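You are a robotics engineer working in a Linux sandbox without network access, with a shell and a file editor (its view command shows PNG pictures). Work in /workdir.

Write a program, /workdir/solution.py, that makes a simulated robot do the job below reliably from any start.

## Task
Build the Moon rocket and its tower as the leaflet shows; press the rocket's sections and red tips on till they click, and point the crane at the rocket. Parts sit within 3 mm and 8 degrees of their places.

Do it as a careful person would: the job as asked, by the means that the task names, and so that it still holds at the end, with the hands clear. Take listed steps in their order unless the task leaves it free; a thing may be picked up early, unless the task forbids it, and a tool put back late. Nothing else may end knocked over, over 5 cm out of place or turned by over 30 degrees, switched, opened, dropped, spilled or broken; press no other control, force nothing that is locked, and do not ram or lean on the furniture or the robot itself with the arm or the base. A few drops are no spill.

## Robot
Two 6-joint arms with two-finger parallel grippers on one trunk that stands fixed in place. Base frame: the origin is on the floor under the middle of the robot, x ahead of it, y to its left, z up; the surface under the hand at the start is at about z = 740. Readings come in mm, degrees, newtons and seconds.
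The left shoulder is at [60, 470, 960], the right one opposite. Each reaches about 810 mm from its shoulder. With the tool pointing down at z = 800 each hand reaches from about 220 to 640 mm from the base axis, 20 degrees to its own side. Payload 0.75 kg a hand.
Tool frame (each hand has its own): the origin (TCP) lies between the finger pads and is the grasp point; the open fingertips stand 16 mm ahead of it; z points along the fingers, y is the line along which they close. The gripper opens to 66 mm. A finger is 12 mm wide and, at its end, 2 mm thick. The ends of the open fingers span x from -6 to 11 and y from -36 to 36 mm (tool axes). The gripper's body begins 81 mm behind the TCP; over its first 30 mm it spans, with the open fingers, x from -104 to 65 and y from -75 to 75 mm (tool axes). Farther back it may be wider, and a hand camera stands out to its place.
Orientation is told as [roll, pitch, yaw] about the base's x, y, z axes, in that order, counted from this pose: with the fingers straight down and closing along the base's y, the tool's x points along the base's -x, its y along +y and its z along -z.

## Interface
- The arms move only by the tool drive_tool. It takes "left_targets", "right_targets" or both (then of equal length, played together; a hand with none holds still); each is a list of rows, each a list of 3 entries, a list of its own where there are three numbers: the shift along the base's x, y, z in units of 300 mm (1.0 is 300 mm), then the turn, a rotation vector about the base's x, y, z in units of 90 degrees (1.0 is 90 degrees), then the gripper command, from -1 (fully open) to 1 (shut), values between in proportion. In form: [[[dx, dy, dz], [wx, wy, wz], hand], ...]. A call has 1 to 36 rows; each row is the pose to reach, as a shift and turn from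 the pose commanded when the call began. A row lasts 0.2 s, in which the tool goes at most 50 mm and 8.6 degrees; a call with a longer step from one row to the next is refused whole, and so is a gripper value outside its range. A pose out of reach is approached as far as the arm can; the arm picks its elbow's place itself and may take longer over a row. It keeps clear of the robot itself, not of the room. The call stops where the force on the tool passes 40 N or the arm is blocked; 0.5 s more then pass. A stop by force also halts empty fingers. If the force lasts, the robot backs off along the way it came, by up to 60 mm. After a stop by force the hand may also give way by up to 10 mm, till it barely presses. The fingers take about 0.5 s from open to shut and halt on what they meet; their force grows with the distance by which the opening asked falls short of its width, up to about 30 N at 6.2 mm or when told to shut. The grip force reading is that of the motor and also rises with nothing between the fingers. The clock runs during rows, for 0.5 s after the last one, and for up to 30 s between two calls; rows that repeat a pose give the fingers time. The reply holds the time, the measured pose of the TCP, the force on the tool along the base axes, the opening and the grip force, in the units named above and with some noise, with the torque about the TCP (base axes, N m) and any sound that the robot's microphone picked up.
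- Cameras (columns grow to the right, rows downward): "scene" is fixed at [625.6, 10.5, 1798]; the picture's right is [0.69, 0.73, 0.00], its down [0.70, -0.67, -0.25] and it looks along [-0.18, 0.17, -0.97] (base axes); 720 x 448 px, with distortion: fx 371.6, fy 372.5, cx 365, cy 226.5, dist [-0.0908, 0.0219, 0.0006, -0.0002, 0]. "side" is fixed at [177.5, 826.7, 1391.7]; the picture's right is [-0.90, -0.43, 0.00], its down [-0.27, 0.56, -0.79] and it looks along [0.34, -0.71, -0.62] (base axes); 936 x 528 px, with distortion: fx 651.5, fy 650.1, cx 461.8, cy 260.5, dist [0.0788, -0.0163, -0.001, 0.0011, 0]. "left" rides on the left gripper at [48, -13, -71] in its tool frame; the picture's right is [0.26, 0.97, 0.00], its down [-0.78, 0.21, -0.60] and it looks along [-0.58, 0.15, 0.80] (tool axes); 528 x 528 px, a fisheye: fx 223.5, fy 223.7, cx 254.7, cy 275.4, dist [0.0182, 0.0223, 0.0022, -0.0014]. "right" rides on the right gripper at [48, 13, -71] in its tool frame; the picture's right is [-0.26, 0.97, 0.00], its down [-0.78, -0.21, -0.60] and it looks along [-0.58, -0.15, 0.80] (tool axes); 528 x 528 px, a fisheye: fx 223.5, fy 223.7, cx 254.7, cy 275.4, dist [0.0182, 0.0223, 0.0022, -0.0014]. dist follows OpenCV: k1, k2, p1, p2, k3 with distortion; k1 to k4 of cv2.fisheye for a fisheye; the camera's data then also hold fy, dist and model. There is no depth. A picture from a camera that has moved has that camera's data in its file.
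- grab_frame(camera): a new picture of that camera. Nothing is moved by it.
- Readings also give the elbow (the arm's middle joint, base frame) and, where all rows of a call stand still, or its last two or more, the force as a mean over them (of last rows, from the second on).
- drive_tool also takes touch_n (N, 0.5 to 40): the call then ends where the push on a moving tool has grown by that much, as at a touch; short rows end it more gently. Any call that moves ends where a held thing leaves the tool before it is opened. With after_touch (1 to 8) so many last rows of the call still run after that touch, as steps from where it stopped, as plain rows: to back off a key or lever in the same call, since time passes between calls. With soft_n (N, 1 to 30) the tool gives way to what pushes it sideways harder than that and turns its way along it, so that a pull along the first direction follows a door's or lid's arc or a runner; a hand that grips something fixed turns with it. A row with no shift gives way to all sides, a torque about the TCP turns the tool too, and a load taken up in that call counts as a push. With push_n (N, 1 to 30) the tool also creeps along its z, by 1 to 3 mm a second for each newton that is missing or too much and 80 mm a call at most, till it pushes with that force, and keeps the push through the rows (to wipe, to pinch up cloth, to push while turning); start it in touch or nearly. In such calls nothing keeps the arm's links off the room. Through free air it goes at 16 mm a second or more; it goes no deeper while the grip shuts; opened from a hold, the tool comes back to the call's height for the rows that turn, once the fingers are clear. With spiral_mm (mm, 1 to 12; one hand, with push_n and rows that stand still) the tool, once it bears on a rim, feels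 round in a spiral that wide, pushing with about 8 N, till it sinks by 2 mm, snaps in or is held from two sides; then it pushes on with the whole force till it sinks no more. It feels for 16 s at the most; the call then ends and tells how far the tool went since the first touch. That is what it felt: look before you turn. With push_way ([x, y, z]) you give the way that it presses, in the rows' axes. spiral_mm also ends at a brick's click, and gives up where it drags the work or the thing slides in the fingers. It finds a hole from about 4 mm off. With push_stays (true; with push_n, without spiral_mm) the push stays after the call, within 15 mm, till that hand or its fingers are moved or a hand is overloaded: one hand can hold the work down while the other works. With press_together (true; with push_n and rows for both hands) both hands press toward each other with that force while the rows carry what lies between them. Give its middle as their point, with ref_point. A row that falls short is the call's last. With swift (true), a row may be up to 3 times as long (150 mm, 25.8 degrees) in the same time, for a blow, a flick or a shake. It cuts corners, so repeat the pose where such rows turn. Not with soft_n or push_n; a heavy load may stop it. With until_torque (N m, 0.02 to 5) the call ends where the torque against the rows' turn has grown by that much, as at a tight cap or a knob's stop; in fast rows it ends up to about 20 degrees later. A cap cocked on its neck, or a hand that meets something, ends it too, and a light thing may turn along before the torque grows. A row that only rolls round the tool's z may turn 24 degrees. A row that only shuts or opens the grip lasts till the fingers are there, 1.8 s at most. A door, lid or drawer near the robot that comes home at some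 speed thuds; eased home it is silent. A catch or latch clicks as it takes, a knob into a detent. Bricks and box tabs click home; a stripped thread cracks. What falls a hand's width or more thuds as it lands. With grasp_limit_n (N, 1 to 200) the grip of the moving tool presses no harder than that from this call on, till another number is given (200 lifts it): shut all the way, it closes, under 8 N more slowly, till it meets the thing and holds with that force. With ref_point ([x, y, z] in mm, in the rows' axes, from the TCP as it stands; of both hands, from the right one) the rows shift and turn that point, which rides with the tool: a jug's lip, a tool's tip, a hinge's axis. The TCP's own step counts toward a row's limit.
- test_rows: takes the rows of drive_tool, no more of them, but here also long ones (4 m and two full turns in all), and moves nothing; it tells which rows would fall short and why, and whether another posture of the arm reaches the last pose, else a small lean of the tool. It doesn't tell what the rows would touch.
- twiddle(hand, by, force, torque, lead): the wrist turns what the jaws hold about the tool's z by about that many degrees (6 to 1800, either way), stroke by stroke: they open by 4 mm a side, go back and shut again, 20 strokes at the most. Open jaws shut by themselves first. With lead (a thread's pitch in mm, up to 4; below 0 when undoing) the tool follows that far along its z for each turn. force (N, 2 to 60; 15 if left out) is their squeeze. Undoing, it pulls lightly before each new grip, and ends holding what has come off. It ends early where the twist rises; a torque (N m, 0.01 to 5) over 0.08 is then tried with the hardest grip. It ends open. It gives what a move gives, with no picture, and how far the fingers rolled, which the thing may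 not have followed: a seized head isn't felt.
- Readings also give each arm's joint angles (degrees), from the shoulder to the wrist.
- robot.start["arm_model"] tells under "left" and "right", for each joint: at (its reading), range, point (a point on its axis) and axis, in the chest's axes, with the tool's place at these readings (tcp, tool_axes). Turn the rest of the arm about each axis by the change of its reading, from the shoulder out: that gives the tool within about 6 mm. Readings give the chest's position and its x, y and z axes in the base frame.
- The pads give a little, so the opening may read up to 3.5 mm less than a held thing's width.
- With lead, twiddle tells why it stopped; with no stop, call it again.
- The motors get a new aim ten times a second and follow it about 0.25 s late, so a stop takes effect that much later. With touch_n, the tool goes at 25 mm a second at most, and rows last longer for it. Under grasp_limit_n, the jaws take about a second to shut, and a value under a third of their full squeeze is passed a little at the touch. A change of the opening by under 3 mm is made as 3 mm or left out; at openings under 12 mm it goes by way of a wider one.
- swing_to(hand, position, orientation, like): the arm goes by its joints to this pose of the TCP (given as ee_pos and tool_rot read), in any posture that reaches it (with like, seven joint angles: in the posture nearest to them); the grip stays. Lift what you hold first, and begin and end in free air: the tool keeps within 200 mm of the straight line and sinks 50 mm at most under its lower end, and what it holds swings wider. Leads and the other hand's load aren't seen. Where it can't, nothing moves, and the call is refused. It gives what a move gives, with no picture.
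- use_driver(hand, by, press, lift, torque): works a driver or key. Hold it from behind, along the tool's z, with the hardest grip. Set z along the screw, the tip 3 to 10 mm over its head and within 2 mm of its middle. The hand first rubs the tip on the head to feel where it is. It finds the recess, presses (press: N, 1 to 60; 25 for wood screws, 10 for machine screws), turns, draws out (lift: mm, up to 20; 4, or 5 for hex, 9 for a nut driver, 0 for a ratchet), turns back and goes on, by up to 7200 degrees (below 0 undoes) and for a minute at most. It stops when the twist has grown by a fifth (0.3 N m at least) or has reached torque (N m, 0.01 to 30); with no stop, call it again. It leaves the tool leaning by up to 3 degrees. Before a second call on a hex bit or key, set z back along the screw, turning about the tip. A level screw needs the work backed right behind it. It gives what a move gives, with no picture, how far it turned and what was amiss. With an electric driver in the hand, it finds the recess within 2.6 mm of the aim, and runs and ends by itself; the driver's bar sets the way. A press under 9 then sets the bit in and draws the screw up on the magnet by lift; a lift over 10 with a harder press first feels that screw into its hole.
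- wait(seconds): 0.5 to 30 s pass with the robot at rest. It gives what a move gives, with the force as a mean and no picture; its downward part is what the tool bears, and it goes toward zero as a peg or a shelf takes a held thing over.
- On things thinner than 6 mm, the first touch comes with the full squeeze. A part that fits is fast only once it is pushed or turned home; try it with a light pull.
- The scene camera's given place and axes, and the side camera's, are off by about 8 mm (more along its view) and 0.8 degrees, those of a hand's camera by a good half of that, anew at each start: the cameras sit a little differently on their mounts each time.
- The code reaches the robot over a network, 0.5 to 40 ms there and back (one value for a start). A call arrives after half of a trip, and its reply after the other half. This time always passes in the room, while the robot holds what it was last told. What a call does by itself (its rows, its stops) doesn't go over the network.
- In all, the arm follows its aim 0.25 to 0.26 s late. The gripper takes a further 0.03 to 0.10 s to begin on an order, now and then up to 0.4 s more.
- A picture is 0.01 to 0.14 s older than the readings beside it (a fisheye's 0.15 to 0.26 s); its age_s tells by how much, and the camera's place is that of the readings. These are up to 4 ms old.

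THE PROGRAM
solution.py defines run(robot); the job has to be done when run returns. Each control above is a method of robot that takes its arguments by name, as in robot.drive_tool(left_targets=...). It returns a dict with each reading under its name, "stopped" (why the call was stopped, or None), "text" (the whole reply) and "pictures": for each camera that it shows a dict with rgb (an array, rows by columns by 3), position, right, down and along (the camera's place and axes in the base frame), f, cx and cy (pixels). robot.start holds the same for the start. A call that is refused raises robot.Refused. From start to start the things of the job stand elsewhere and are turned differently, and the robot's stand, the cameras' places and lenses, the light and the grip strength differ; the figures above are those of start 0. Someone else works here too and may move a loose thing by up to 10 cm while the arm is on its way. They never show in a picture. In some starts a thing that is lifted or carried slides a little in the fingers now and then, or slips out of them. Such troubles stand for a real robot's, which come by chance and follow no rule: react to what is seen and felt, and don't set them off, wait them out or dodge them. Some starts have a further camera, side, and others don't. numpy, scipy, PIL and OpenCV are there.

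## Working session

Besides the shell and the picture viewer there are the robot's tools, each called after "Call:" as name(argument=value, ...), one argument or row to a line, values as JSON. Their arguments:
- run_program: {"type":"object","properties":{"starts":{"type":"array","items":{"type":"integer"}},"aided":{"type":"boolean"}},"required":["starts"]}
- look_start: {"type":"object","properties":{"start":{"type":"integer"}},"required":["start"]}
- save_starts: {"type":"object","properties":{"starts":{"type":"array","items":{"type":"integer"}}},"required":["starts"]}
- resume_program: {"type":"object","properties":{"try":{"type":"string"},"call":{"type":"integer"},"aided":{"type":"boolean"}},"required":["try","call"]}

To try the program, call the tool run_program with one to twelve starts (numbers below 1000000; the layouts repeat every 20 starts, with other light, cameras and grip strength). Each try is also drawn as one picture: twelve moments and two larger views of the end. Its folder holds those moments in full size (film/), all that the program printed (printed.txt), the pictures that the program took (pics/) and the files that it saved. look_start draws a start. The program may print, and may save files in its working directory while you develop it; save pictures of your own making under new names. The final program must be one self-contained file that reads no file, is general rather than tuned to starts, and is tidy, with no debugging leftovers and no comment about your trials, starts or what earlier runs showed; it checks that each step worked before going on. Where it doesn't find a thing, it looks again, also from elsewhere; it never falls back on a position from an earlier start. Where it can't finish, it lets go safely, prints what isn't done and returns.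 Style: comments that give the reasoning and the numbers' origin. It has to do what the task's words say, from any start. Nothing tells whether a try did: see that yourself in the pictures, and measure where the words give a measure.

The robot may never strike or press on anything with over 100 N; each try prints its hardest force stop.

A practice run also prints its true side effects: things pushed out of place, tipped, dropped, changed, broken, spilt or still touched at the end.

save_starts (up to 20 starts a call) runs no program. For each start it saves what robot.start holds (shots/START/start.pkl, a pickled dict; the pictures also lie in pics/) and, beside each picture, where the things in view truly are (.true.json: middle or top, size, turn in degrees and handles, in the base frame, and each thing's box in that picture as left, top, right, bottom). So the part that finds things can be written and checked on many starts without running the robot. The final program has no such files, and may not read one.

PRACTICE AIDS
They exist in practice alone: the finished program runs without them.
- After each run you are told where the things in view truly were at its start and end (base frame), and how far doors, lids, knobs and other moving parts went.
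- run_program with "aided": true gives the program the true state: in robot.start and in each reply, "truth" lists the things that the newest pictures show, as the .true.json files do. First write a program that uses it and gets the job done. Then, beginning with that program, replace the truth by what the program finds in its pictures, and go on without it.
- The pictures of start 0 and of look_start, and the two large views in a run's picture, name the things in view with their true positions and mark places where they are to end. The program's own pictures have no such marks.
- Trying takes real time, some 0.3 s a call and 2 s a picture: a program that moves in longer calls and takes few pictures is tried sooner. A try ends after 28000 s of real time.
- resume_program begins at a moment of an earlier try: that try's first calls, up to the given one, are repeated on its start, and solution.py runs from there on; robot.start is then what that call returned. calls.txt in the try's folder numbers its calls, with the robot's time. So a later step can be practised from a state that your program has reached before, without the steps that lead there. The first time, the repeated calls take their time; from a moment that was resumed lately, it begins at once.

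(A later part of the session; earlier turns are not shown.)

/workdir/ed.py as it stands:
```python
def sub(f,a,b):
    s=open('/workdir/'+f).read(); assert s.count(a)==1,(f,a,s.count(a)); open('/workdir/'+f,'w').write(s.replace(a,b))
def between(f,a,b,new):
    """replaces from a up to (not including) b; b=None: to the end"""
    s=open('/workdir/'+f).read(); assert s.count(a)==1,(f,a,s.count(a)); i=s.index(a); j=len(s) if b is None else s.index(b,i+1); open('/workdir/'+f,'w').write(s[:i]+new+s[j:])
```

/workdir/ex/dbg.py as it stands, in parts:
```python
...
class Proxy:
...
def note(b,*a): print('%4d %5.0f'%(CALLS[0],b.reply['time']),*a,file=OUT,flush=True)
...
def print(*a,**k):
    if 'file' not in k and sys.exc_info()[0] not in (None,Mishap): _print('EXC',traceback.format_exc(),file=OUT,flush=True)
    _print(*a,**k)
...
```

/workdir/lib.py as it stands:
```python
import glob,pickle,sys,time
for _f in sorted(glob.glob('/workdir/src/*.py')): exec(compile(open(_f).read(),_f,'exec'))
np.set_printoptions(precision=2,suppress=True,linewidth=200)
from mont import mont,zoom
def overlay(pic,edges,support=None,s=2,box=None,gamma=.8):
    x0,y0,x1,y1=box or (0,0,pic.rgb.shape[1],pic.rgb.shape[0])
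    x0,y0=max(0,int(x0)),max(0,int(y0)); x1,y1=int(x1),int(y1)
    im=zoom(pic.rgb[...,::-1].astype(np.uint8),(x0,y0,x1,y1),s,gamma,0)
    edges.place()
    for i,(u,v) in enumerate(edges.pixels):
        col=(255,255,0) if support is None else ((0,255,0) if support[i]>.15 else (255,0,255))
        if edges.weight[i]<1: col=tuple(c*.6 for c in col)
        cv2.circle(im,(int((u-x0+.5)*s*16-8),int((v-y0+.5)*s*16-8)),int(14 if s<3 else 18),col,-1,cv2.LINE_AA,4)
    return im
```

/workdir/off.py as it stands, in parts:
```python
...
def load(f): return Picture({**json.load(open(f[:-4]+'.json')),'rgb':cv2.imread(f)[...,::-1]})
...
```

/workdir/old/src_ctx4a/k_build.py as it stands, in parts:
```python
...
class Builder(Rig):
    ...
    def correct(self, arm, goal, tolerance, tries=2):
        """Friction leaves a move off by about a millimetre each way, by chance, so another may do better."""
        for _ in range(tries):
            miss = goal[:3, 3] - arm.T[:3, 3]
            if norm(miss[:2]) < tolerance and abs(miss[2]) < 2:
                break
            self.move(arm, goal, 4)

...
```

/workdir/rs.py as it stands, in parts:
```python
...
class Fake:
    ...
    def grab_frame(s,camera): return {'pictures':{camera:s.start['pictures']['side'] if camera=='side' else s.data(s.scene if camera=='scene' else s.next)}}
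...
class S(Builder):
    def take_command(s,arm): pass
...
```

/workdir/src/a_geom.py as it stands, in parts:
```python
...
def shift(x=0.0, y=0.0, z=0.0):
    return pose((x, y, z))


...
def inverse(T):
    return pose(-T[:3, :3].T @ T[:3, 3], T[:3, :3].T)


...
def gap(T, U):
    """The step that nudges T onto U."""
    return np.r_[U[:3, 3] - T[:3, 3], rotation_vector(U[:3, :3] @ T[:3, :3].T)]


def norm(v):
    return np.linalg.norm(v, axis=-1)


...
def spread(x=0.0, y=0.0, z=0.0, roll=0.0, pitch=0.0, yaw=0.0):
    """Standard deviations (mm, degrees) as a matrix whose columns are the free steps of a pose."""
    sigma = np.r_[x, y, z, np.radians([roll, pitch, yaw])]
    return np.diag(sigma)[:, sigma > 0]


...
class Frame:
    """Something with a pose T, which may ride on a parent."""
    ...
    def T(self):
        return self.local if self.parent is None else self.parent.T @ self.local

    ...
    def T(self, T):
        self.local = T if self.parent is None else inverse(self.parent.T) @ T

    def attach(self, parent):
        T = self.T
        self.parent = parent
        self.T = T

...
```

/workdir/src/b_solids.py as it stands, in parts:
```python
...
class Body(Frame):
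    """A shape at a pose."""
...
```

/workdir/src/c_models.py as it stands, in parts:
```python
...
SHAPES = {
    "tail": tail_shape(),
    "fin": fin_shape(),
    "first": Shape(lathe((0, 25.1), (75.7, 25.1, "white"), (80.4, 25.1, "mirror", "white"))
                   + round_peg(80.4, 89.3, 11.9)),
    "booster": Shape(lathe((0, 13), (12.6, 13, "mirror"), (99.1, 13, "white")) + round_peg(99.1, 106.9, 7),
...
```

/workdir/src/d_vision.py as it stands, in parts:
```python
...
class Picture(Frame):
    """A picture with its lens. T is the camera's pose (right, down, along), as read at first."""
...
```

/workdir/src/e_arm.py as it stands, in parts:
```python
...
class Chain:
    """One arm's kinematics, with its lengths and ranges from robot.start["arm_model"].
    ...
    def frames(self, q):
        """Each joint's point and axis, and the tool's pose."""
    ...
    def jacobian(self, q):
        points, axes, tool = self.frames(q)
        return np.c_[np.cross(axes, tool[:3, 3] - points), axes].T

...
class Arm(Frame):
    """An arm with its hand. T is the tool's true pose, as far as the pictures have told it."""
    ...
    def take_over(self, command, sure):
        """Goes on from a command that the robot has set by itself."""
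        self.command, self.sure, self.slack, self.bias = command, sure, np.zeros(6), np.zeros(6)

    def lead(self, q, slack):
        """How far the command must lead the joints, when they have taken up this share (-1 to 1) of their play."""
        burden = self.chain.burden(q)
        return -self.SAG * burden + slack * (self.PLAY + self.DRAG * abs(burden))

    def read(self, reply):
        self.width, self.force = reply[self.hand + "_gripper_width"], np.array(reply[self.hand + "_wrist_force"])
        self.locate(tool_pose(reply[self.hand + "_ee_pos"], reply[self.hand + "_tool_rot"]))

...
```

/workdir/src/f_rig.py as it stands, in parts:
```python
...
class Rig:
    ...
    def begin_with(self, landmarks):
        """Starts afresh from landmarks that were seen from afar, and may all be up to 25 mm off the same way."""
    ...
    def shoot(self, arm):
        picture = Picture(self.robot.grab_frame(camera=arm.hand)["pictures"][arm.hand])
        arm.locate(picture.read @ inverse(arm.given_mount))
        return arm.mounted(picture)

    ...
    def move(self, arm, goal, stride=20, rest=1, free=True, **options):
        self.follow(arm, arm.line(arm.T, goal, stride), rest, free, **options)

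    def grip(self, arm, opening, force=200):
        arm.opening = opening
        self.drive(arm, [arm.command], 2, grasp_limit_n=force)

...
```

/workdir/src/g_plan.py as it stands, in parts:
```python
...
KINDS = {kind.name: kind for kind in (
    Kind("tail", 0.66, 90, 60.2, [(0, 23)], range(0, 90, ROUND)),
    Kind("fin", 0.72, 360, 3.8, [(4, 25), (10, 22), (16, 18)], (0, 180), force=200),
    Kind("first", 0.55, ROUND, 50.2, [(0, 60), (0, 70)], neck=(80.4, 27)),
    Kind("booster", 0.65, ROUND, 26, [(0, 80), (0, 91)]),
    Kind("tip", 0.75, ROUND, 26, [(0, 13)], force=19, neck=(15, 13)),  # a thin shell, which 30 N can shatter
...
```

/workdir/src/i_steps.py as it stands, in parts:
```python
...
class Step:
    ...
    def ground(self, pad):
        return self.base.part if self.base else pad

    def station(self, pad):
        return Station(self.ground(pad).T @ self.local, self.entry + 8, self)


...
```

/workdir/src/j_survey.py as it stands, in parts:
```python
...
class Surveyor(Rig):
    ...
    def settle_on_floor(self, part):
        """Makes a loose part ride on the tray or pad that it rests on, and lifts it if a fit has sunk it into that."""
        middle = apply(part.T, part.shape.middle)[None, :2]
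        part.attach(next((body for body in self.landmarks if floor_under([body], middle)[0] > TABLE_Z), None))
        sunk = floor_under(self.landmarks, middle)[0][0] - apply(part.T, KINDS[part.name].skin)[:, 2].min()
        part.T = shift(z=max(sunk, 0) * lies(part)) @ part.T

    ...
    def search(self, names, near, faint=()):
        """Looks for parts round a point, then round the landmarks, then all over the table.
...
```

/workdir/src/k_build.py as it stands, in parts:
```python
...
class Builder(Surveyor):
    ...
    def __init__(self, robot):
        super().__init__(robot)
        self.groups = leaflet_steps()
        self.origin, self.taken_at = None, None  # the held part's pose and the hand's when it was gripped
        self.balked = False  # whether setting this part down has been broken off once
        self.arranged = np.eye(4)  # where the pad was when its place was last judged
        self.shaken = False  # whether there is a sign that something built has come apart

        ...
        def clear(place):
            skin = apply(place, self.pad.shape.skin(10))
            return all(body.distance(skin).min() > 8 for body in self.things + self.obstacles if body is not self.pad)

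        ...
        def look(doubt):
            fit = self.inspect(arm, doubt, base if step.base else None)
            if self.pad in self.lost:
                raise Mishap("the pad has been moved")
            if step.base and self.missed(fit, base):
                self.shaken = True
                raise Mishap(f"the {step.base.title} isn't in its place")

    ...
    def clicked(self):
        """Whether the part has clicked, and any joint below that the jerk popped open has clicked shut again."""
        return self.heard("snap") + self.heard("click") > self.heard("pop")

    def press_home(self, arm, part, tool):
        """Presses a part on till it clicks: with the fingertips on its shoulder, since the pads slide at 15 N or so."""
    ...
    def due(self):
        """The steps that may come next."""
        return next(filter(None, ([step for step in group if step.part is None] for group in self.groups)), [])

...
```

```bash
cd /workdir; export OMP_NUM_THREADS=1; cat > pj.py <<'E'
from off import *
import re
np.set_printoptions(precision=2,suppress=True,linewidth=200)
st=pickle.load(open('shots/0/start.pkl','rb'))
CH={h:Chain(st['arm_model'][h],np.array(st['chest position'])) for h in('left','right')}
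P=[]
for f in sorted(sum([glob.glob(f'runs/{p}_*/log.txt') for p in '033 035 036 037 038 039 041 042'.split()],[])):
    try: LOG=pickle.load(open(f[:-3]+'pkl','rb'))
    except Exception: continue
    inp=False; snd=''
    for l in open(f).read().split('\n'):
        m=re.search(r'TAKE (\w+).* (left|right) tilt (-?\d+)',l)
        if m: part=m.groups()
        if 'PRESS_HOME' in l: inp=True; cur=None
        if 'CONFIRM' in l: inp=False
        if ' grip ' in l: cur=None
        if 'heard' in l: snd=l.split('heard: ')[1][:-2]
        m=re.search(r'bear (\d+) trim \[(.*?)\] off \[(.*?)\] F \[(.*?)\]',l)
        if m and inp:
            v=[np.array(x.split(),float) for x in m.groups()]; c=int(l[:4])
            if cur is None:
                e=[x for x in LOG if x['call']<c][-1]; cur=dict(run=f.split('/')[1],call=c,part=part[0],hand=part[1],tilt=int(part[2]),q=e['q'],J=CH[part[1]].jacobian(e['q']),rows=[],snap=None); P.append(cur)
            cur['rows'].append(np.r_[v[0],v[1],v[2],v[3]])
            if snd and cur['snap'] is None: cur['snap']=len(cur['rows'])-1; cur['snd']=snd
        if 'heard' not in l: snd=''
pickle.dump(P,open('pj.pkl','wb'))
K=Arm.STIFFNESS
X=[];
for p in P:
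    if p['snap'] is None or p['snap']<3: continue
    r=p['rows'][p['snap']-1]; J=p['J']; off=np.r_[r[3:6],np.radians(r[6:9])]
    dq=np.linalg.solve(J,off); lat=np.linalg.solve(J,np.r_[r[1:3],0,0,0,0]); dz=np.linalg.solve(J,np.r_[0,0,r[5],0,0,0])
    tau=-J[2]*r[0]/1000  # commanded Nm
    err=(lat+dz-dq)*K/1000+tau  # motor torque beyond gravity
    X.append((np.degrees(dq-dz),tau,np.degrees(lat),err,p['hand']=='left',r[0]))
for j in range(6):
    d=np.array([x[0][j] for x in X]); t=np.array([x[1][j] for x in X]); l=np.array([x[2][j] for x in X]); e=np.array([x[3][j] for x in X])
    A=np.c_[t,np.ones(len(t))]; c=np.linalg.lstsq(A,d,rcond=None)[0]; c2=np.linalg.lstsq(A,e,rcond=None)[0]; c3=np.linalg.lstsq(A,l,rcond=None)[0]
    print(j,'tau sd %.2f mean %.2f'%(t.std(),t.mean()),'dq deg = ',c,'res %.2f (sd %.2f)'%((d-A@c).std(),d.std()),'| motor Nm =',c2,'res %.2f'%(e-A@c2).std(),'| trim deg',c3,'res %.2f'%(l-A@c3).std(), 'ff deg/Nm %.2f'%np.degrees(1000/K[j]))
print(len(X))
E
python pj.py
```

```text
0 tau sd 0.00 mean 0.00 dq deg =  [ 0.   -0.01] res 0.06 (sd 0.06) | motor Nm = [0.   0.03] res 0.25 | trim deg [0.   0.02] res 0.17 ff deg/Nm 0.67
1 tau sd 2.30 mean 9.81 dq deg =  [ 0.04 -0.23] res 0.22 (sd 0.24) | motor Nm = [1.03 0.98] res 0.92 | trim deg [ 0.05 -0.02] res 0.28 ff deg/Nm 0.22
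2 tau sd 1.54 mean 6.18 dq deg =  [-0.15  0.48] res 0.39 (sd 0.45) | motor Nm = [ 0.93 -0.84] res 1.32 | trim deg [-0.16  0.27] res 0.47 ff deg/Nm 0.25
3 tau sd 0.93 mean -0.06 dq deg =  [ 0.1  -0.02] res 0.27 (sd 0.28) | motor Nm = [0.93 0.  ] res 0.19 | trim deg [ 0.02 -0.02] res 0.16 ff deg/Nm 1.06
4 tau sd 1.22 mean 0.95 dq deg =  [0.36 0.21] res 0.35 (sd 0.56) | motor Nm = [ 0.71 -0.04] res 0.32 | trim deg [0.12 0.18] res 0.20 ff deg/Nm 0.82
5 tau sd 0.00 mean -0.00 dq deg =  [-0.    0.02] res 0.24 (sd 0.24) | motor Nm = [-0.    0.01] res 0.08 | trim deg [-0.    0.04] res 0.23 ff deg/Nm 2.86
253
```

```bash
cd /workdir; grep -h "heard" runs/032_start48/log.txt | cut -c1-100 | tr '\n' ';'; echo; sed -n '/^ 556 /,/^ 572 /p' runs/032_start48/log.txt | cut -c1-160; ls runs | tr '\n' ' '; cat ex/x1.py; head -30 ex/model.py; ls runs/042_start103 runs/024*
```

```text
 214         !! ['heard: snap']; 312         !! ['heard: snap']; 347         !! ['heard: snap']; 386         !! ['heard: snap']; 456         !! ['heard: snap']; 509         !! ['heard: snap']; 562         !! ['heard: pop, snap']; 563         !! ['heard: snap']; 625         !! ['heard: snap'];
 556  1097     bear 8 trim [-0.7  2.6] off [-0.8 -0.1 -0.6 -0.8  0.1 -0. ] F [-3.9 -5.4  5.9] w 14.1
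 557  1098     bear 8 trim [-0.1  2.7] off [-0.6  0.1 -0.8 -0.8  0.1  0.1] F [-4.6 -5.   6.2] w 14.1
 558  1100     bear 12 trim [0.5 2.6] off [ 0.1  0.5 -1.5 -1.1  0.1  0.1] F [-2.  -4.6  9.7] w 14.1
 559  1101     bear 16 trim [0.4 2.2] off [-0.4  1.2 -2.  -1.   0.3  0.2] F [-3.1 -4.  13.2] w 14.4
 560  1103     bear 16 trim [0.8 1.2] off [-0.7  0.7 -1.9 -0.9  0.4  0.2] F [ 3.9  4.8 16.9] w 14.4
 561  1104     bear 16 trim [1.4 0.6] off [-1.   0.2 -1.9 -0.8  0.4  0.3] F [ 4.2  5.3 17.5] w 14.4
 562         !! ['heard: pop, snap']
 562  1105     bear 20 trim [2.1 0.5] off [-0.9 -0.8 -3.4 -1.2  0.4  0.3] F [-1.3 -0.5 19.7] w 15.0
 563         !! ['heard: snap']
 563  1107     bear 12 trim [1.7 0.6] off [-0.5 -0.6 -3.  -0.9  0.2  0.2] F [-2.6 -2.5 10.3] w 15.0
 564  1108     bear 4 trim [0.7 0.4] off [-0.8 -0.6 -2.9 -0.9  0.4  0.2] F [-4.4 -4.6  2.1] w 15.0
 565  1109     bear 0 trim [0. 0.] off [ 0.7  0.3 -2.8  0.1 -0.  -0.2] F [6.9 8.5 4. ] w 14.7
 566  1111   grip 41.0 -> 40.8 0.1 [-0.2 -0.8 -1.5]
 567  1112   move [ 0.  -1.1 -3.4]  F [-7.  -7.4 -2.8]
 567  1112  CONFIRM
 568  1112   look g 0.97/108 p 1.00/33 arm [ 0.2 -0.2  0.3] | capsule 0.87/99 [ 0.7 -0.3 -0.5  0.   0.  -0. ]  
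 568  1112 TAKE escape [ 448. -238.  744.] lean 0 right tilt 12 grip [ 0.  0. 14.] to [413. -35. 740.]
 571  1123   move [ 1.1  0.3 -0.2]  F [ 2.2  2.  -1.7]
 571  1123  travel right [ 449. -238.  824.] [ 1.1  0.3 -0.2] q [ 33.  25. 104.  -7.  39.  28.] bias [ 0.  -0.1  0.1  0.   0.1 -0.1]
 572  1123   look b 0.64/198 MOVED[-0.2  3.5  0.6] p 0.91/21 arm [-1.1 -1.3 -0.5] | escape 0.88/68 [ 0.1 -2.8  0.   0.   0.  -0. ]  
002_start12 003_start0 004_start13 004_start2 004_start6 005_start2 005_start6 006_start2 007_start2 008_start2 009_start12 009_start2 010_start12 010_start2 011_start22 012_start0 012_start2 012_start5 013_start5 014_start5 015_start21 015_start22 015_start25 016_start21 016_start22 016_start23 016_start25 017_start22 018_start22 019_start22 020_start22 021_start22 022_start22 023_start22 024_start22 025_start22 026_start22 027_start22 028_start26 028_start27 028_start43 028_start45 029_start5 030_start5 031_start5 032_start48 032_start49 032_start50 032_start51 033_start60 033_start64 033_start70 033_start72 035_start64 035_start73 035_start74 035_start75 036_start76 036_start77 036_start78 036_start79 037_start80 037_start81 037_start82 037_start85 037_start87 038_start83 038_start86 038_start88 038_start89 038_start90 038_start91 038_start92 039_start103 039_start104 039_start107 039_start108 041_start93 041_start94 041_start95 041_start96 041_start97 041_start98 042_start103 042_start104 042_start107 042_start108 def run(robot):
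    h=Hand(robot,'left',(1,0))
    for f in (10,18,24): h.go(f,say=False)
    for x in (3,5,7,7,4,1):
        h.aim(x,1-x); 
        if h.go(24): return
    for y in (2,4,6,6,3,0):
        h.aim(1+y,y)
        if h.go(24): return
    for k in range(6):
        h.trim[5]+=np.radians(2)
        if h.go(24): return
MODEL={'left': {'at': [50.63, 10.06, 0.01, 83.08, 0.06, 88.09, 50.46], 'range': [[-175.0, 175.0], [-104.0, 70.0], [0.0, 0.0], [2.0, 178.0], [-175.0, 175.0], [-105.0, 126.0], [-175.0, 175.0]], 'point': [[60.0, 470.0, -48.0], [60.0, 470.0, 0.0], [60.0, 470.0, 0.0], [130.4, 384.2, 285.0], [257.1, 229.8, 274.0], [320.4, 152.6, 268.6], [318.9, 154.3, 163.8]], 'axis': [[0.0, 0.0, -1.0], [0.7731, 0.6343, 0.0], [0.0, 0.0, 0.0], [0.7731, 0.6343, 0.0], [-0.6334, 0.7719, 0.0548], [0.773, 0.6344, -0.001], [0.0144, -0.016, 0.9998]], 'slides': [False, False, False, False, False, False, False], 'tcp': [317.6, 155.8, 68.9], 'tool_axes': [[-0.9999, 0.0021, 0.0136], [0.0023, 0.9999, 0.0159], [-0.0136, 0.016, -0.9998]]}, 'right': {'at': [53.79, 25.37, 0.0, 63.33, 0.08, 92.68, 53.38], 'range': [[-175.0, 175.0], [-104.0, 70.0], [0.0, 0.0], [2.0, 178.0], [-175.0, 175.0], [-105.0, 126.0], [-175.0, 175.0]], 'point': [[60.0, -470.0, -48.1], [60.0, -470.0, 0.0], [60.0, -470.0, 0.0], [167.7, -322.9, 245.6], [285.8, -161.6, 250.1], [344.9, -80.9, 252.4], [343.3, -82.8, 147.7]], 'axis': [[0.0, 0.0, 1.0], [-0.8068, 0.5908, 0.0], [0.0, 0.0, 0.0], [-0.8068, 0.5908, 0.0], [0.5906, 0.8066, 0.0228], [-0.8069, 0.5907, 0.0014], [-0.0154, -0.0186, -0.9997]], 'slides': [False, False, False, False, False, False, False], 'tcp': [341.9, -84.6, 52.7], 'tool_axes': [[-0.9999, -0.0062, 0.0147], [-0.0065, 0.9998, -0.0185], [-0.0146, -0.0186, -0.9997]]}}
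runs/024_start22:
calls.txt
film
film.png
printed.txt
solution.py

runs/042_start103:
calls.txt
drv.pkl
film
film.png
log.pkl
log.txt
pics
printed.txt
solution.py
```

```bash
cd /workdir; export OMP_NUM_THREADS=1; sed -n '845,850p;866,870p' runs/042_start103/calls.txt | cut -c1-160; cat build.py; python - <<'E'
import pickle,numpy as np
np.set_printoptions(precision=1,suppress=True)
L=pickle.load(open('runs/042_start103/log.pkl','rb'))
e=[x for x in L if x['call']==828][0]; print(e.keys(), e['pic'].keys()); print([(n,T[:3,3],h) for n,T,h in e['bodies']])
E
grep -n "class Frame" -A45 src/*.py | cut -d- -f3- | head -70
```

```text
845 1939.7 s drive_tool
846 1941.0 s drive_tool
847 1942.3 s drive_tool
848 1943.7 s drive_tool
849 1945.0 s drive_tool
850 1946.3 s drive_tool
866 1967.3 s drive_tool
867 1968.6 s drive_tool
868 1970.0 s drive_tool
869 1970.0 s grab_frame
870 1971.2 s drive_tool
"""build.py [extra.py ...] : concatenates src/*.py (+ extras) into solution.py"""
import sys,glob
files=sorted(glob.glob('/workdir/src/*.py'))+sys.argv[1:]
open('/workdir/solution.py','w').write('\n\n\n'.join(open(f).read().strip('\n') for f in files)+'\n')
dict_keys(['call', 'pic', 'T', 'hand', 'q', 'width', 'tool', 'bodies']) dict_keys(['position', 'right', 'down', 'along', 'f', 'cx', 'cy', 'fy', 'dist', 'model', 'age_s'])
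[('green tray', array([388. , 244.6, 740. ]), None), ('blue tray', array([ 385.9, -319.2,  740. ]), None), ('pad', array([403.9, -70.8, 740. ]), None), ('tail', array([404.1, -31.5, 761.3]), None), ('tower', array([ 483.6, -391.6,  744. ]), None), ('tower', array([ 480.6, -333.8,  744. ]), None), ('booster', array([404.1,  14. , 761.9]), None), ('ring', array([403.6, -29.8, 875.9]), None), ('crane', array([ 387.5, -369. ,  744. ]), None), ('tip', array([403.3, -74.9, 860.7]), None), ('fin', array([433.4,  -2.5, 761.3]), None), ('fin', array([375.1,  -2.2, 761.3]), None), ('fin', array([433.1, -60.8, 761.3]), None), ('fin', array([374.8, -60.4, 761.3]), None), ('capsule', array([ 294.4, -331.5,  744. ]), None), ('escape', array([ 295.8, -390.1,  744. ]), None), ('tip', array([404.1,  14. , 861. ]), None), ('first', array([403.4, -29.8, 795.5]), None), ('booster', array([403.3, -74.9, 761.6]), None), ('second', array([403.9, -30. , 892.2]), None), ('third', array([404.7, -30.8, 950.4]), 'right')]
src/a_geom.py:111:class Frame:
    """Something with a pose T, which may ride on a parent."""

    def __init__(self, T, parent=None):
        self.parent = parent
        self.T = T

    @property
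    def T(self):
        return self.local if self.parent is None else self.parent.T @ self.local

    @T.setter
    def T(self, T):
        self.local = T if self.parent is None else inverse(self.parent.T) @ T

    def attach(self, parent):
        T = self.T
        self.parent = parent
        self.T = T

    def rides(self, other):
        return self is other or (self.parent is not None and self.parent.rides(other))
```

```bash
cd /workdir; export OMP_NUM_THREADS=1; cat > mkres.py <<'E'
"""mkres.py RUN CALL -> ex/state.py: restore(robot) gives a Builder as logged at the last look before CALL (practice only)"""
import pickle,sys,base64,numpy as np
run,call=sys.argv[1],int(sys.argv[2]); L=[x for x in pickle.load(open(f'runs/{run}/log.pkl','rb')) if x['call']<=call]
st=pickle.load(open('shots/%d/start.pkl'%(int(run.split('start')[1])%20),'rb'))
def plain(x):
    if isinstance(x,dict): return {k:plain(v) for k,v in x.items()}
    if isinstance(x,(list,tuple)): return [plain(v) for v in x]
    return x.tolist() if isinstance(x,(np.ndarray,np.generic)) else x
D=plain(dict(model=st['arm_model'],chest=st['chest position'],last={h:{k:v for k,v in [x for x in L if x['hand']==h][-1].items() if k!='bodies'} for h in('left','right')},bodies=L[-1]['bodies']))
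open('ex/state.py','w').write('STATE=%r\n'%D+'''
def restore(robot):
    def init(arm,hand,start):
        e=STATE['last'][hand]; arm.hand,arm.side=hand,1 if hand=='left' else -1
        arm.chain=Chain(STATE['model'][hand],np.array(STATE['chest'])); arm.error=np.zeros(len(Arm.DOUBT)); Frame.__init__(arm,np.eye(4))
        R=arm.chain.frames(np.array(e['q']))[2]; tool=np.array(e['tool'])
        arm.given_mount=inverse(R)@Picture({**e['pic'],'rgb':np.zeros((528,528,3),np.uint8)}).read; arm.mount=inverse(tool)@np.array(e['T'])
        arm.error[9:15]=gap(np.eye(4),inverse(R)@tool); arm.held=None
        arm.read(start); arm.opening=arm.width; arm.take_over(arm.chain.frames(arm.q+arm.lead(arm.q,0))[2],sure=False)
    Arm.__init__=init
    b=Builder(robot); shapes={**SHAPES,**{n:b.finders[n].shape for n in('pad','green tray','blue tray')}}
    B=[Body(n,shapes[n],np.array(T)) for n,T,h in STATE['bodies']]
    b.trays,b.pad=B[:2],B[2]; b.begin_with(B[:3]); b.covariance*=0.02; b.things=B; b.loose=B[3:]
    for (n,T,h),body in zip(STATE['bodies'],B): body.was_held=h
    for step in itertools.chain(*b.groups):
        if step.base and not step.base.part: continue
        for p in b.loose:
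            if p.name==step.name and not p.was_held and norm((p.T-step.station(b.pad).T)[:3,3])<6:
                p.attach(step.ground(b.pad)); step.part,step.fast=p,True; b.loose.remove(p); break
    for p in b.loose: b.settle_on_floor(p)
    return b
''')
E
python mkres.py 042_start103 828
cat > ex/x2.py <<'E'
def tell(b,tag):
    r=b.robot.grab_frame(camera='scene')
    note(b,'TRUTH',tag,[(t['name'][:6],[round(v,1) for v in t.get('middle',t.get('centre'))]) for t in r.get('truth',[]) if any(k in t['name'] for k in('tail sec','stage','ring'))])
def run(robot):
    b=restore(Proxy(robot)); arm=b.arms[1]; part=[p for p in b.loose if p.was_held][0]; step=b.due()[0]; note(b,step.title)
    tool=np.array(STATE['last']['right']['tool']); tool=shift(z=-1.2)@tool
    part.attach(step.base.part); part.T=shift(z=-1.6)@part.T; kind=KINDS[part.name]
    b.take_command(arm); tell(b,'start')
    for lift in (4,7):
        b.move(arm,shift(z=8)@tool,5,rest=2)
        b.look(b.shoot(arm),{part:spread(.5,.5,.5)})
        b.move(arm,tool,3,rest=2); b.correct(arm,tool,1,3)
        b.grip(arm,0,kind.force); T=arm.T; tell(b,'gripped')
        b.move(arm,shift(z=lift)@T,1.5,rest=2); tell(b,'lifted')
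        b.move(arm,shift(z=-1)@T,1.5,rest=2,free=False); tell(b,'lowered')
        b.grip(arm,kind.opening); tell(b,'open')
        b.sounds.clear(); b.press_home(arm,part,tool); tell(b,'pressed')
        if b.clicked(): break
    print(open('log.txt').read())
E
python - <<'E'
import json,glob
print(json.load(open(glob.glob('/workdir/shots/3/pics/*scene.true.json')[0]))[:1] if isinstance(json.load(open(glob.glob('/workdir/shots/3/pics/*scene.true.json')[0])),list) else str(json.load(open(glob.glob('/workdir/shots/3/pics/*scene.true.json')[0])))[:400])
E
sed -i "s/    print(open('log.txt').read())//; s/^def run(robot):/def run(robot):/" ex/x2.py; sed -i 's/range(5):\(\s*\)$/range(5):/' src/k_build.py; python build.py ex/dbg.py ex/state.py ex/x2.py; python -c "import solution"
```

```text
{'time_s': 0.0, 'things': [{'name': 'launch pad', 'centre': [405.0, -68.0, 758.0], 'size': [230.0, 150.0, 36.0], 'yaw': 90.0, 'tilt': 0, 'foot_top_z': [740.0, 776.0], 'box': [301, 146, 383, 236]}, {'name': 'tail section', 'centre': [389.0, 308.0, 765.0], 'size': [60.0, 60.0, 43.0], 'yaw': -91.0, 'tilt': 0, 'foot_top_z': [744.0, 787.0], 'box': [286, 319, 311, 344]}, {'name': 'red tail fin', 'centre
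```

```bash
cd /workdir; export OMP_NUM_THREADS=1; python - <<'E'
from ed import *
sub('ex/x2.py',"""    note(b,'TRUTH',tag,[(t['name'][:6],[round(v,1) for v in t.get('middle',t.get('centre'))]) for t in r.get('truth',[]) if any(k in t['name'] for k in('tail sec','stage','ring'))])""",
"""    T=r.get('truth',[]); T=T['things'] if isinstance(T,dict) else T
    note(b,'TRUTH',tag,[(t['name'][:6],t['centre'],t['tilt']) for t in T if any(k in t['name'] for k in('tail sec','stage','ring'))])""")
E
python build.py ex/dbg.py ex/state.py ex/x2.py
```

```text
(no output)
```

Call:
resume_program(
  try="042_start103",
  call=867,
  aided=true,
)

```text
start 103: the program ran to its end; ended at 2216 s after 197 calls; force stops 1, the hardest at 42 N; side effects: none; picture: runs/043_start103/film.png
truly, at the start (base frame, mm): launch pad middle [405.0, -68.0, 758.0], turned 90.0 degrees; tail section middle [389.0, 308.0, 765.0], turned -91.0 degrees; red tail fin middle [281.0, 300.0, 761.0], turned -91.0 degrees; red tail fin middle [279.0, 205.0, 761.0], turned -91.0 degrees; red tail fin middle [323.0, 299.0, 761.0], turned -91.0 degrees; red tail fin middle [321.0, 204.0, 761.0], turned -91.0 degrees; strap-on booster middle [483.0, 231.0, 797.0], turned -91.0 degrees; tower section middle [485.0, -330.0, 800.0], turned -90.0 degrees; strap-on booster middle [481.0, 171.0, 797.0], turned -91.0 degrees; tower section middle [485.0, -390.0, 800.0], turned -90.0 degrees; yellow crane middle [395.0, -389.0, 759.0], turned -80.0 degrees; first stage middle [481.0, 306.0, 788.0], turned -91.0 degrees; black interstage ring middle [298.0, -253.0, 756.0], turned -90.0 degrees; second stage middle [482.0, -253.0, 776.0], turned -90.0 degrees; third stage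 middle [390.0, -245.0, 767.0], turned -90.0 degrees; silver capsule middle [298.0, -327.0, 761.0], turned -90.0 degrees
truly, at the end (base frame, mm): launch pad middle [405.0, -68.0, 758.0], turned 90.0 degrees; tail section middle [405.0, -28.0, 783.0], turned 135.0 degrees; red tail fin middle [434.0, 1.0, 779.0], turned 45.0 degrees; red tail fin middle [376.0, -57.0, 779.0], turned -135.0 degrees; red tail fin middle [376.0, 2.0, 779.0], turned 135.0 degrees; red tail fin middle [434.0, -56.0, 779.0], turned -45.0 degrees; strap-on booster middle [405.0, 17.0, 815.0], turned -135.0 degrees; tower section middle [485.0, -330.0, 800.0], turned -90.0 degrees; strap-on booster middle [405.0, -72.0, 815.0], turned -135.0 degrees; tower section middle [485.0, -390.0, 800.0], turned -90.0 degrees; yellow crane middle [395.0, -389.0, 759.0], turned -80.0 degrees; first stage middle [406.0, -27.0, 842.0], turned -81.0 degrees; black interstage ring middle [407.0, -27.0, 890.0], turned -166.0 degrees; second stage middle [408.0, -27.0, 926.0], turned 94.0 degrees; third stage middle [408.0, -26.0, 973.0], turned 146.0 degrees; silver capsule middle [298.0, -327.0, 761.0], turned -90.0 degrees
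```

```bash
cd /workdir; export OMP_NUM_THREADS=1; python build.py; grep -v "bear" runs/043_start103/log.txt | cut -c1-260 | head -90
```

```text
   0  1969 third stage
   2  1970 TRUTH start [('tail s', [405.0, -27.0, 783.0], 0), ('first ', [405.0, -27.0, 842.0], 0), ('black ', [406.0, -27.0, 890.0], 0), ('second', [406.0, -27.0, 926.0], 0), ('third ', [406.0, -27.0, 973.0], 0)]
   3  1972   move [ 0.2 -0.2  0.1]  F [1.3 2.2 2.1]
   4  1972   look g 0.93/181 b 0.99/113 p 0.98/184 arm [-0.3 -0.  -0.2] | third 0.77/160 [ 1.1  0.3  0.8 -0.  -0.  -0. ]  
   5  1974   move [-0.1  0.1  1. ]  F [0.9 1.3 2.8]
   6  1975   grip 0 -> 33.5 23.6 [-0.2  1.3 -2. ]
   7  1975 TRUTH gripped [('tail s', [405.0, -27.0, 784.0], 0), ('first ', [406.0, -27.0, 842.0], 1), ('black ', [406.0, -26.0, 890.0], 1), ('second', [407.0, -26.0, 926.0], 1), ('third ', [407.0, -26.0, 973.0], 1)]
   8  1977   move [-0.7 -1.  -2.3]  F [-0.6 -0.4 -3.9]
   9  1977 TRUTH lifted [('tail s', [405.0, -28.0, 784.0], 0), ('first ', [405.0, -28.0, 843.0], 1), ('black ', [406.0, -27.0, 891.0], 1), ('second', [406.0, -27.0, 928.0], 1), ('third ', [407.0, -27.0, 975.0], 1)]
  10  1978   move [-0.2  0.1  1.3]  F [-1.8 -1.6  1.4]
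  11  1978 TRUTH lowered [('tail s', [405.0, -27.0, 783.0], 0), ('first ', [406.0, -27.0, 842.0], 1), ('black ', [406.0, -26.0, 890.0], 1), ('second', [407.0, -26.0, 926.0], 1), ('third ', [407.0, -26.0, 973.0], 1)]
  12  1980   grip 51.0 -> 50.5 0.1 [ 0.4  0.1 -0.6]
  13  1980 TRUTH open [('tail s', [405.0, -27.0, 783.0], 0), ('first ', [406.0, -27.0, 842.0], 0), ('black ', [406.0, -27.0, 890.0], 0), ('second', [406.0, -27.0, 926.0], 0), ('third ', [406.0, -27.0, 973.0], 0)]
  13  1980  PRESS_HOME
  14  1982   move [-0.8  0.9 -1.2]  F [ 0.4 -0.6 -3.3]
  15  1982   look g 0.93/186 b 0.97/107 p 0.97/180 arm [-0.4 -0.3  0.1] | third 0.74/181 [ 0.1 -0.2  0.3 -0.   0.  -0. ]  
  16  1985   grip 17 -> 16.1 0.0 [-0.6  0.2  4.3]
  17  1986   move [ 1.2 -1.  -0.3]  F [-6.5 -5.  -1. ]
  18  1986   move [0.3 0.  0.8]  F [-1.7 -2.4 -1.8]
  19  1988   move [0.  1.3 1.7]  F [3.  4.  2.5]
  36  2010   grip 51.0 -> 51.1 0.0 [-0.5 -0.8 -0.1]
  37  2012   move [-0.3 -0.2  0.9]  F [ 2.6  2.  -1.6]
  38  2012   look g 0.94/183 b 0.97/109 p 0.97/184 arm [-0.3  0.  -1.1] | third 0.65/172 [ 0.2  0.1 -0.1 -0.   0.   0. ]  
  39  2014   grip 17 -> 16.1 0.0 [-0.6  1.1  2.1]
  40  2015   move [0.6 0.7 2.7]  F [2.2 2.3 2.5]
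  41  2016   move [-0.2  0.  -0.7]  F [3.3 3.7 2.4]
  42  2017   move [-0.1 -0.5 -0.2]  F [4.1 3.7 2.4]
  59  2040   grip 51.0 -> 51.1 0.1 [-0.   0.5  0.3]
  60  2041   move [ 0.2 -0.8 -1.1]  F [-0.9 -2.5 -1.6]
  61  2041   look g 0.95/185 b 0.95/111 p 0.96/185 arm [ 0.5 -0.2  1.4] | third 0.72/174 [-0.1  0.  -0.  -0.  -0.   0. ]  
  62  2042   move [0.  0.6 0.7]  F [3.4 3.1 1.2]
  63  2045   grip 17 -> 16.4 0.0 [-1.8  0.8 -0.7]
  64  2046   move [-0.2  0.6  0.2]  F [-1.5 -0.7 -0.6]
  65  2047   move [-0.2  0.2  1.1]  F [-1.7 -1.9  4.6]
  84  2072   grip 51.0 -> 51.1 0.0 [ 0.7  0.3 -0.8]
  85  2073   move [-0.8 -1.9 -4.9]  F [-1.8 -1.7 -2.2]
  86  2073   look g 0.95/191 b 0.96/111 p 0.95/175 arm [ 0.2 -0.  -0. ] | third 0.63/176 [-0.1  0.1 -0.1 -0.  -0.  -0. ]  
  87  2075   move [-1.  -0.1 -1.6]  F [-3.1 -2.4 -2.1]
  88  2076   grip 17 -> 17.1 0.0 [-0.4  0.2  1.5]
  89  2078   move [0.6 0.5 2.7]  F [0.4 0.9 2.7]
 110  2106   grip 51.0 -> 51.1 0.0 [ 0.8 -0.1  0.2]
 111  2107   move [-0.3  1.1  0.4]  F [ 0.  -0.5 -2.7]
 112  2107   look g 0.95/183 b 0.98/112 p 0.96/188 arm [-0.1  0.2  0.3] | third 0.67/174 [ 0.1 -0.   0.1 -0.   0.  -0. ]  
 113  2110   grip 17 -> 16.1 0.1 [-0.4  0.3  3.3]
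 114  2111   move [0.9 0.7 3.5]  F [2.  1.7 1.2]
 115  2112   move [0.2 0.6 1.2]  F [0.5 2.3 1.7]
 116  2113   move [0.6 0.4 1.3]  F [4.1 4.9 5. ]
 134  2137   grip 51.0 -> 51.1 0.0 [0.7 0.3 1. ]
 135  2137 TRUTH pressed [('tail s', [405.0, -27.0, 783.0], 0), ('first ', [403.0, -27.0, 843.0], 4), ('black ', [400.0, -27.0, 891.0], 4), ('second', [397.0, -26.0, 927.0], 4), ('third ', [394.0, -26.0, 974.0], 4)]
 136  2139   move [ 0.9  4.6 22. ]  F [ 2.8  1.8 16.5]
 137  2139   look g 0.94/183 b 0.97/113 p 0.90/192 arm [-0.   0.1  0.2] | third 0.21/160 [ 0.1 -0.4 -0.2 -0.  -0.  -0. ]  
 138  2142   move [-0.7  6.7 29.4]  F [-1.6 -3.1 24.4]
 139  2145   move [ 1.8  5.  29.3]  F [-0.4 -0.6 30.8]
 140  2147   move [ 0.8  5.5 29.2]  F [-1.  -1.5 38.7]
 141         !! ['stops so far: 1, the hardest at 42 N', 'stopped in row 8 (right hand): the force on the tool passed its limit at 42 N (the readings are from after the stop); the commanded pose is now the measured one']
 141  2149   move [ 0.7  5.4 30.7]  F [-0.3 -0.2  3. ]
 142         !! ['stops so far: 1, the hardest at 42 N']
 142  2151   grip 0 -> 12.7 20.6 [-0.5  0.6  0.5]
 143  2151 TRUTH gripped [('tail s', [405.0, -27.0, 783.0], 0), ('first ', [406.0, -26.0, 842.0], 2), ('black ', [407.0, -24.0, 890.0], 2), ('second', [407.0, -23.0, 926.0], 2), ('third ', [408.0, -21.0, 973.0], 2)]
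 144         !! ['stops so far: 1, the hardest at 42 N']
 144  2153   move [-0.2 -1.  -3.9]  F [-1.5 -2.2 -4.3]
 145  2153 TRUTH lifted [('tail s', [405.0, -28.0, 783.0], 0), ('first ', [406.0, -27.0, 845.0], 2), ('black ', [406.0, -25.0, 893.0], 2), ('second', [407.0, -24.0, 929.0], 2), ('third ', [408.0, -22.0, 976.0], 2)]
 146         !! ['stops so far: 1, the hardest at 42 N']
 146  2155   move [-0.1  0.6  1.2]  F [2.4 2.3 2.4]
 147  2155 TRUTH lowered [('tail s', [406.0, -28.0, 783.0], 0), ('first ', [406.0, -26.0, 842.0], 2), ('black ', [407.0, -24.0, 890.0], 2), ('second', [407.0, -22.0, 926.0], 2), ('third ', [408.0, -20.0, 973.0], 2)]
 148         !! ['stops so far: 1, the hardest at 42 N']
 148  2156   grip 51.0 -> 50.8 0.0 [0.6 0.6 0.1]
 149  2156 TRUTH open [('tail s', [406.0, -28.0, 783.0], 0), ('first ', [405.0, -27.0, 842.0], 1), ('black ', [405.0, -26.0, 890.0], 1), ('second', [404.0, -25.0, 926.0], 1), ('third ', [404.0, -24.0, 973.0], 1)]
 149  2156  PRESS_HOME
 150         !! ['stops so far: 1, the hardest at 42 N']
 150  2158   move [ 0.8 -0.6 -3.7]  F [-5.  -5.  -2.4]
 151  2158   look g 0.94/187 b 0.97/112 p 0.95/186 arm [-0.3  0.4 -0.4] | third 0.71/157 [-0.4  0.5  0.3 -0.   0.  -0. ]  
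 152         !! ['stops so far: 1, the hardest at 42 N']
 152  2160   move [-0.7 -0.4 -2. ]  F [-0.4 -0.5 -2.4]
 153         !! ['stops so far: 1, the hardest at 42 N']
 153  2161   move [-0.3  0.8  0.9]  F [ 4.1  4.8 -0.3]
 154         !! ['stops so far: 1, the hardest at 42 N']
 154  2163   grip 17 -> 16.1 0.0 [-1.  -0.2  0.4]
 155         !! ['stops so far: 1, the hardest at 42 N']
 155  2165   move [-0.2  0.4  1.8]  F [-3.5 -2.5  3.3]
 156         !! ['stops so far: 1, the hardest at 42 N']
 157         !! ['stops so far: 1, the hardest at 42 N']
 158         !! ['stops so far: 1, the hardest at 42 N']
 159         !! ['stops so far: 1, the hardest at 42 N']
 160         !! ['stops so far: 1, the hardest at 42 N']
 161         !! ['stops so far: 1, the hardest at 42 N']
 162         !! ['stops so far: 1, the hardest at 42 N']
 163         !! ['stops so far: 1, the hardest at 42 N']
 164         !! ['stops so far: 1, the hardest at 42 N']
 165         !! ['stops so far: 1, the hardest at 42 N']
```

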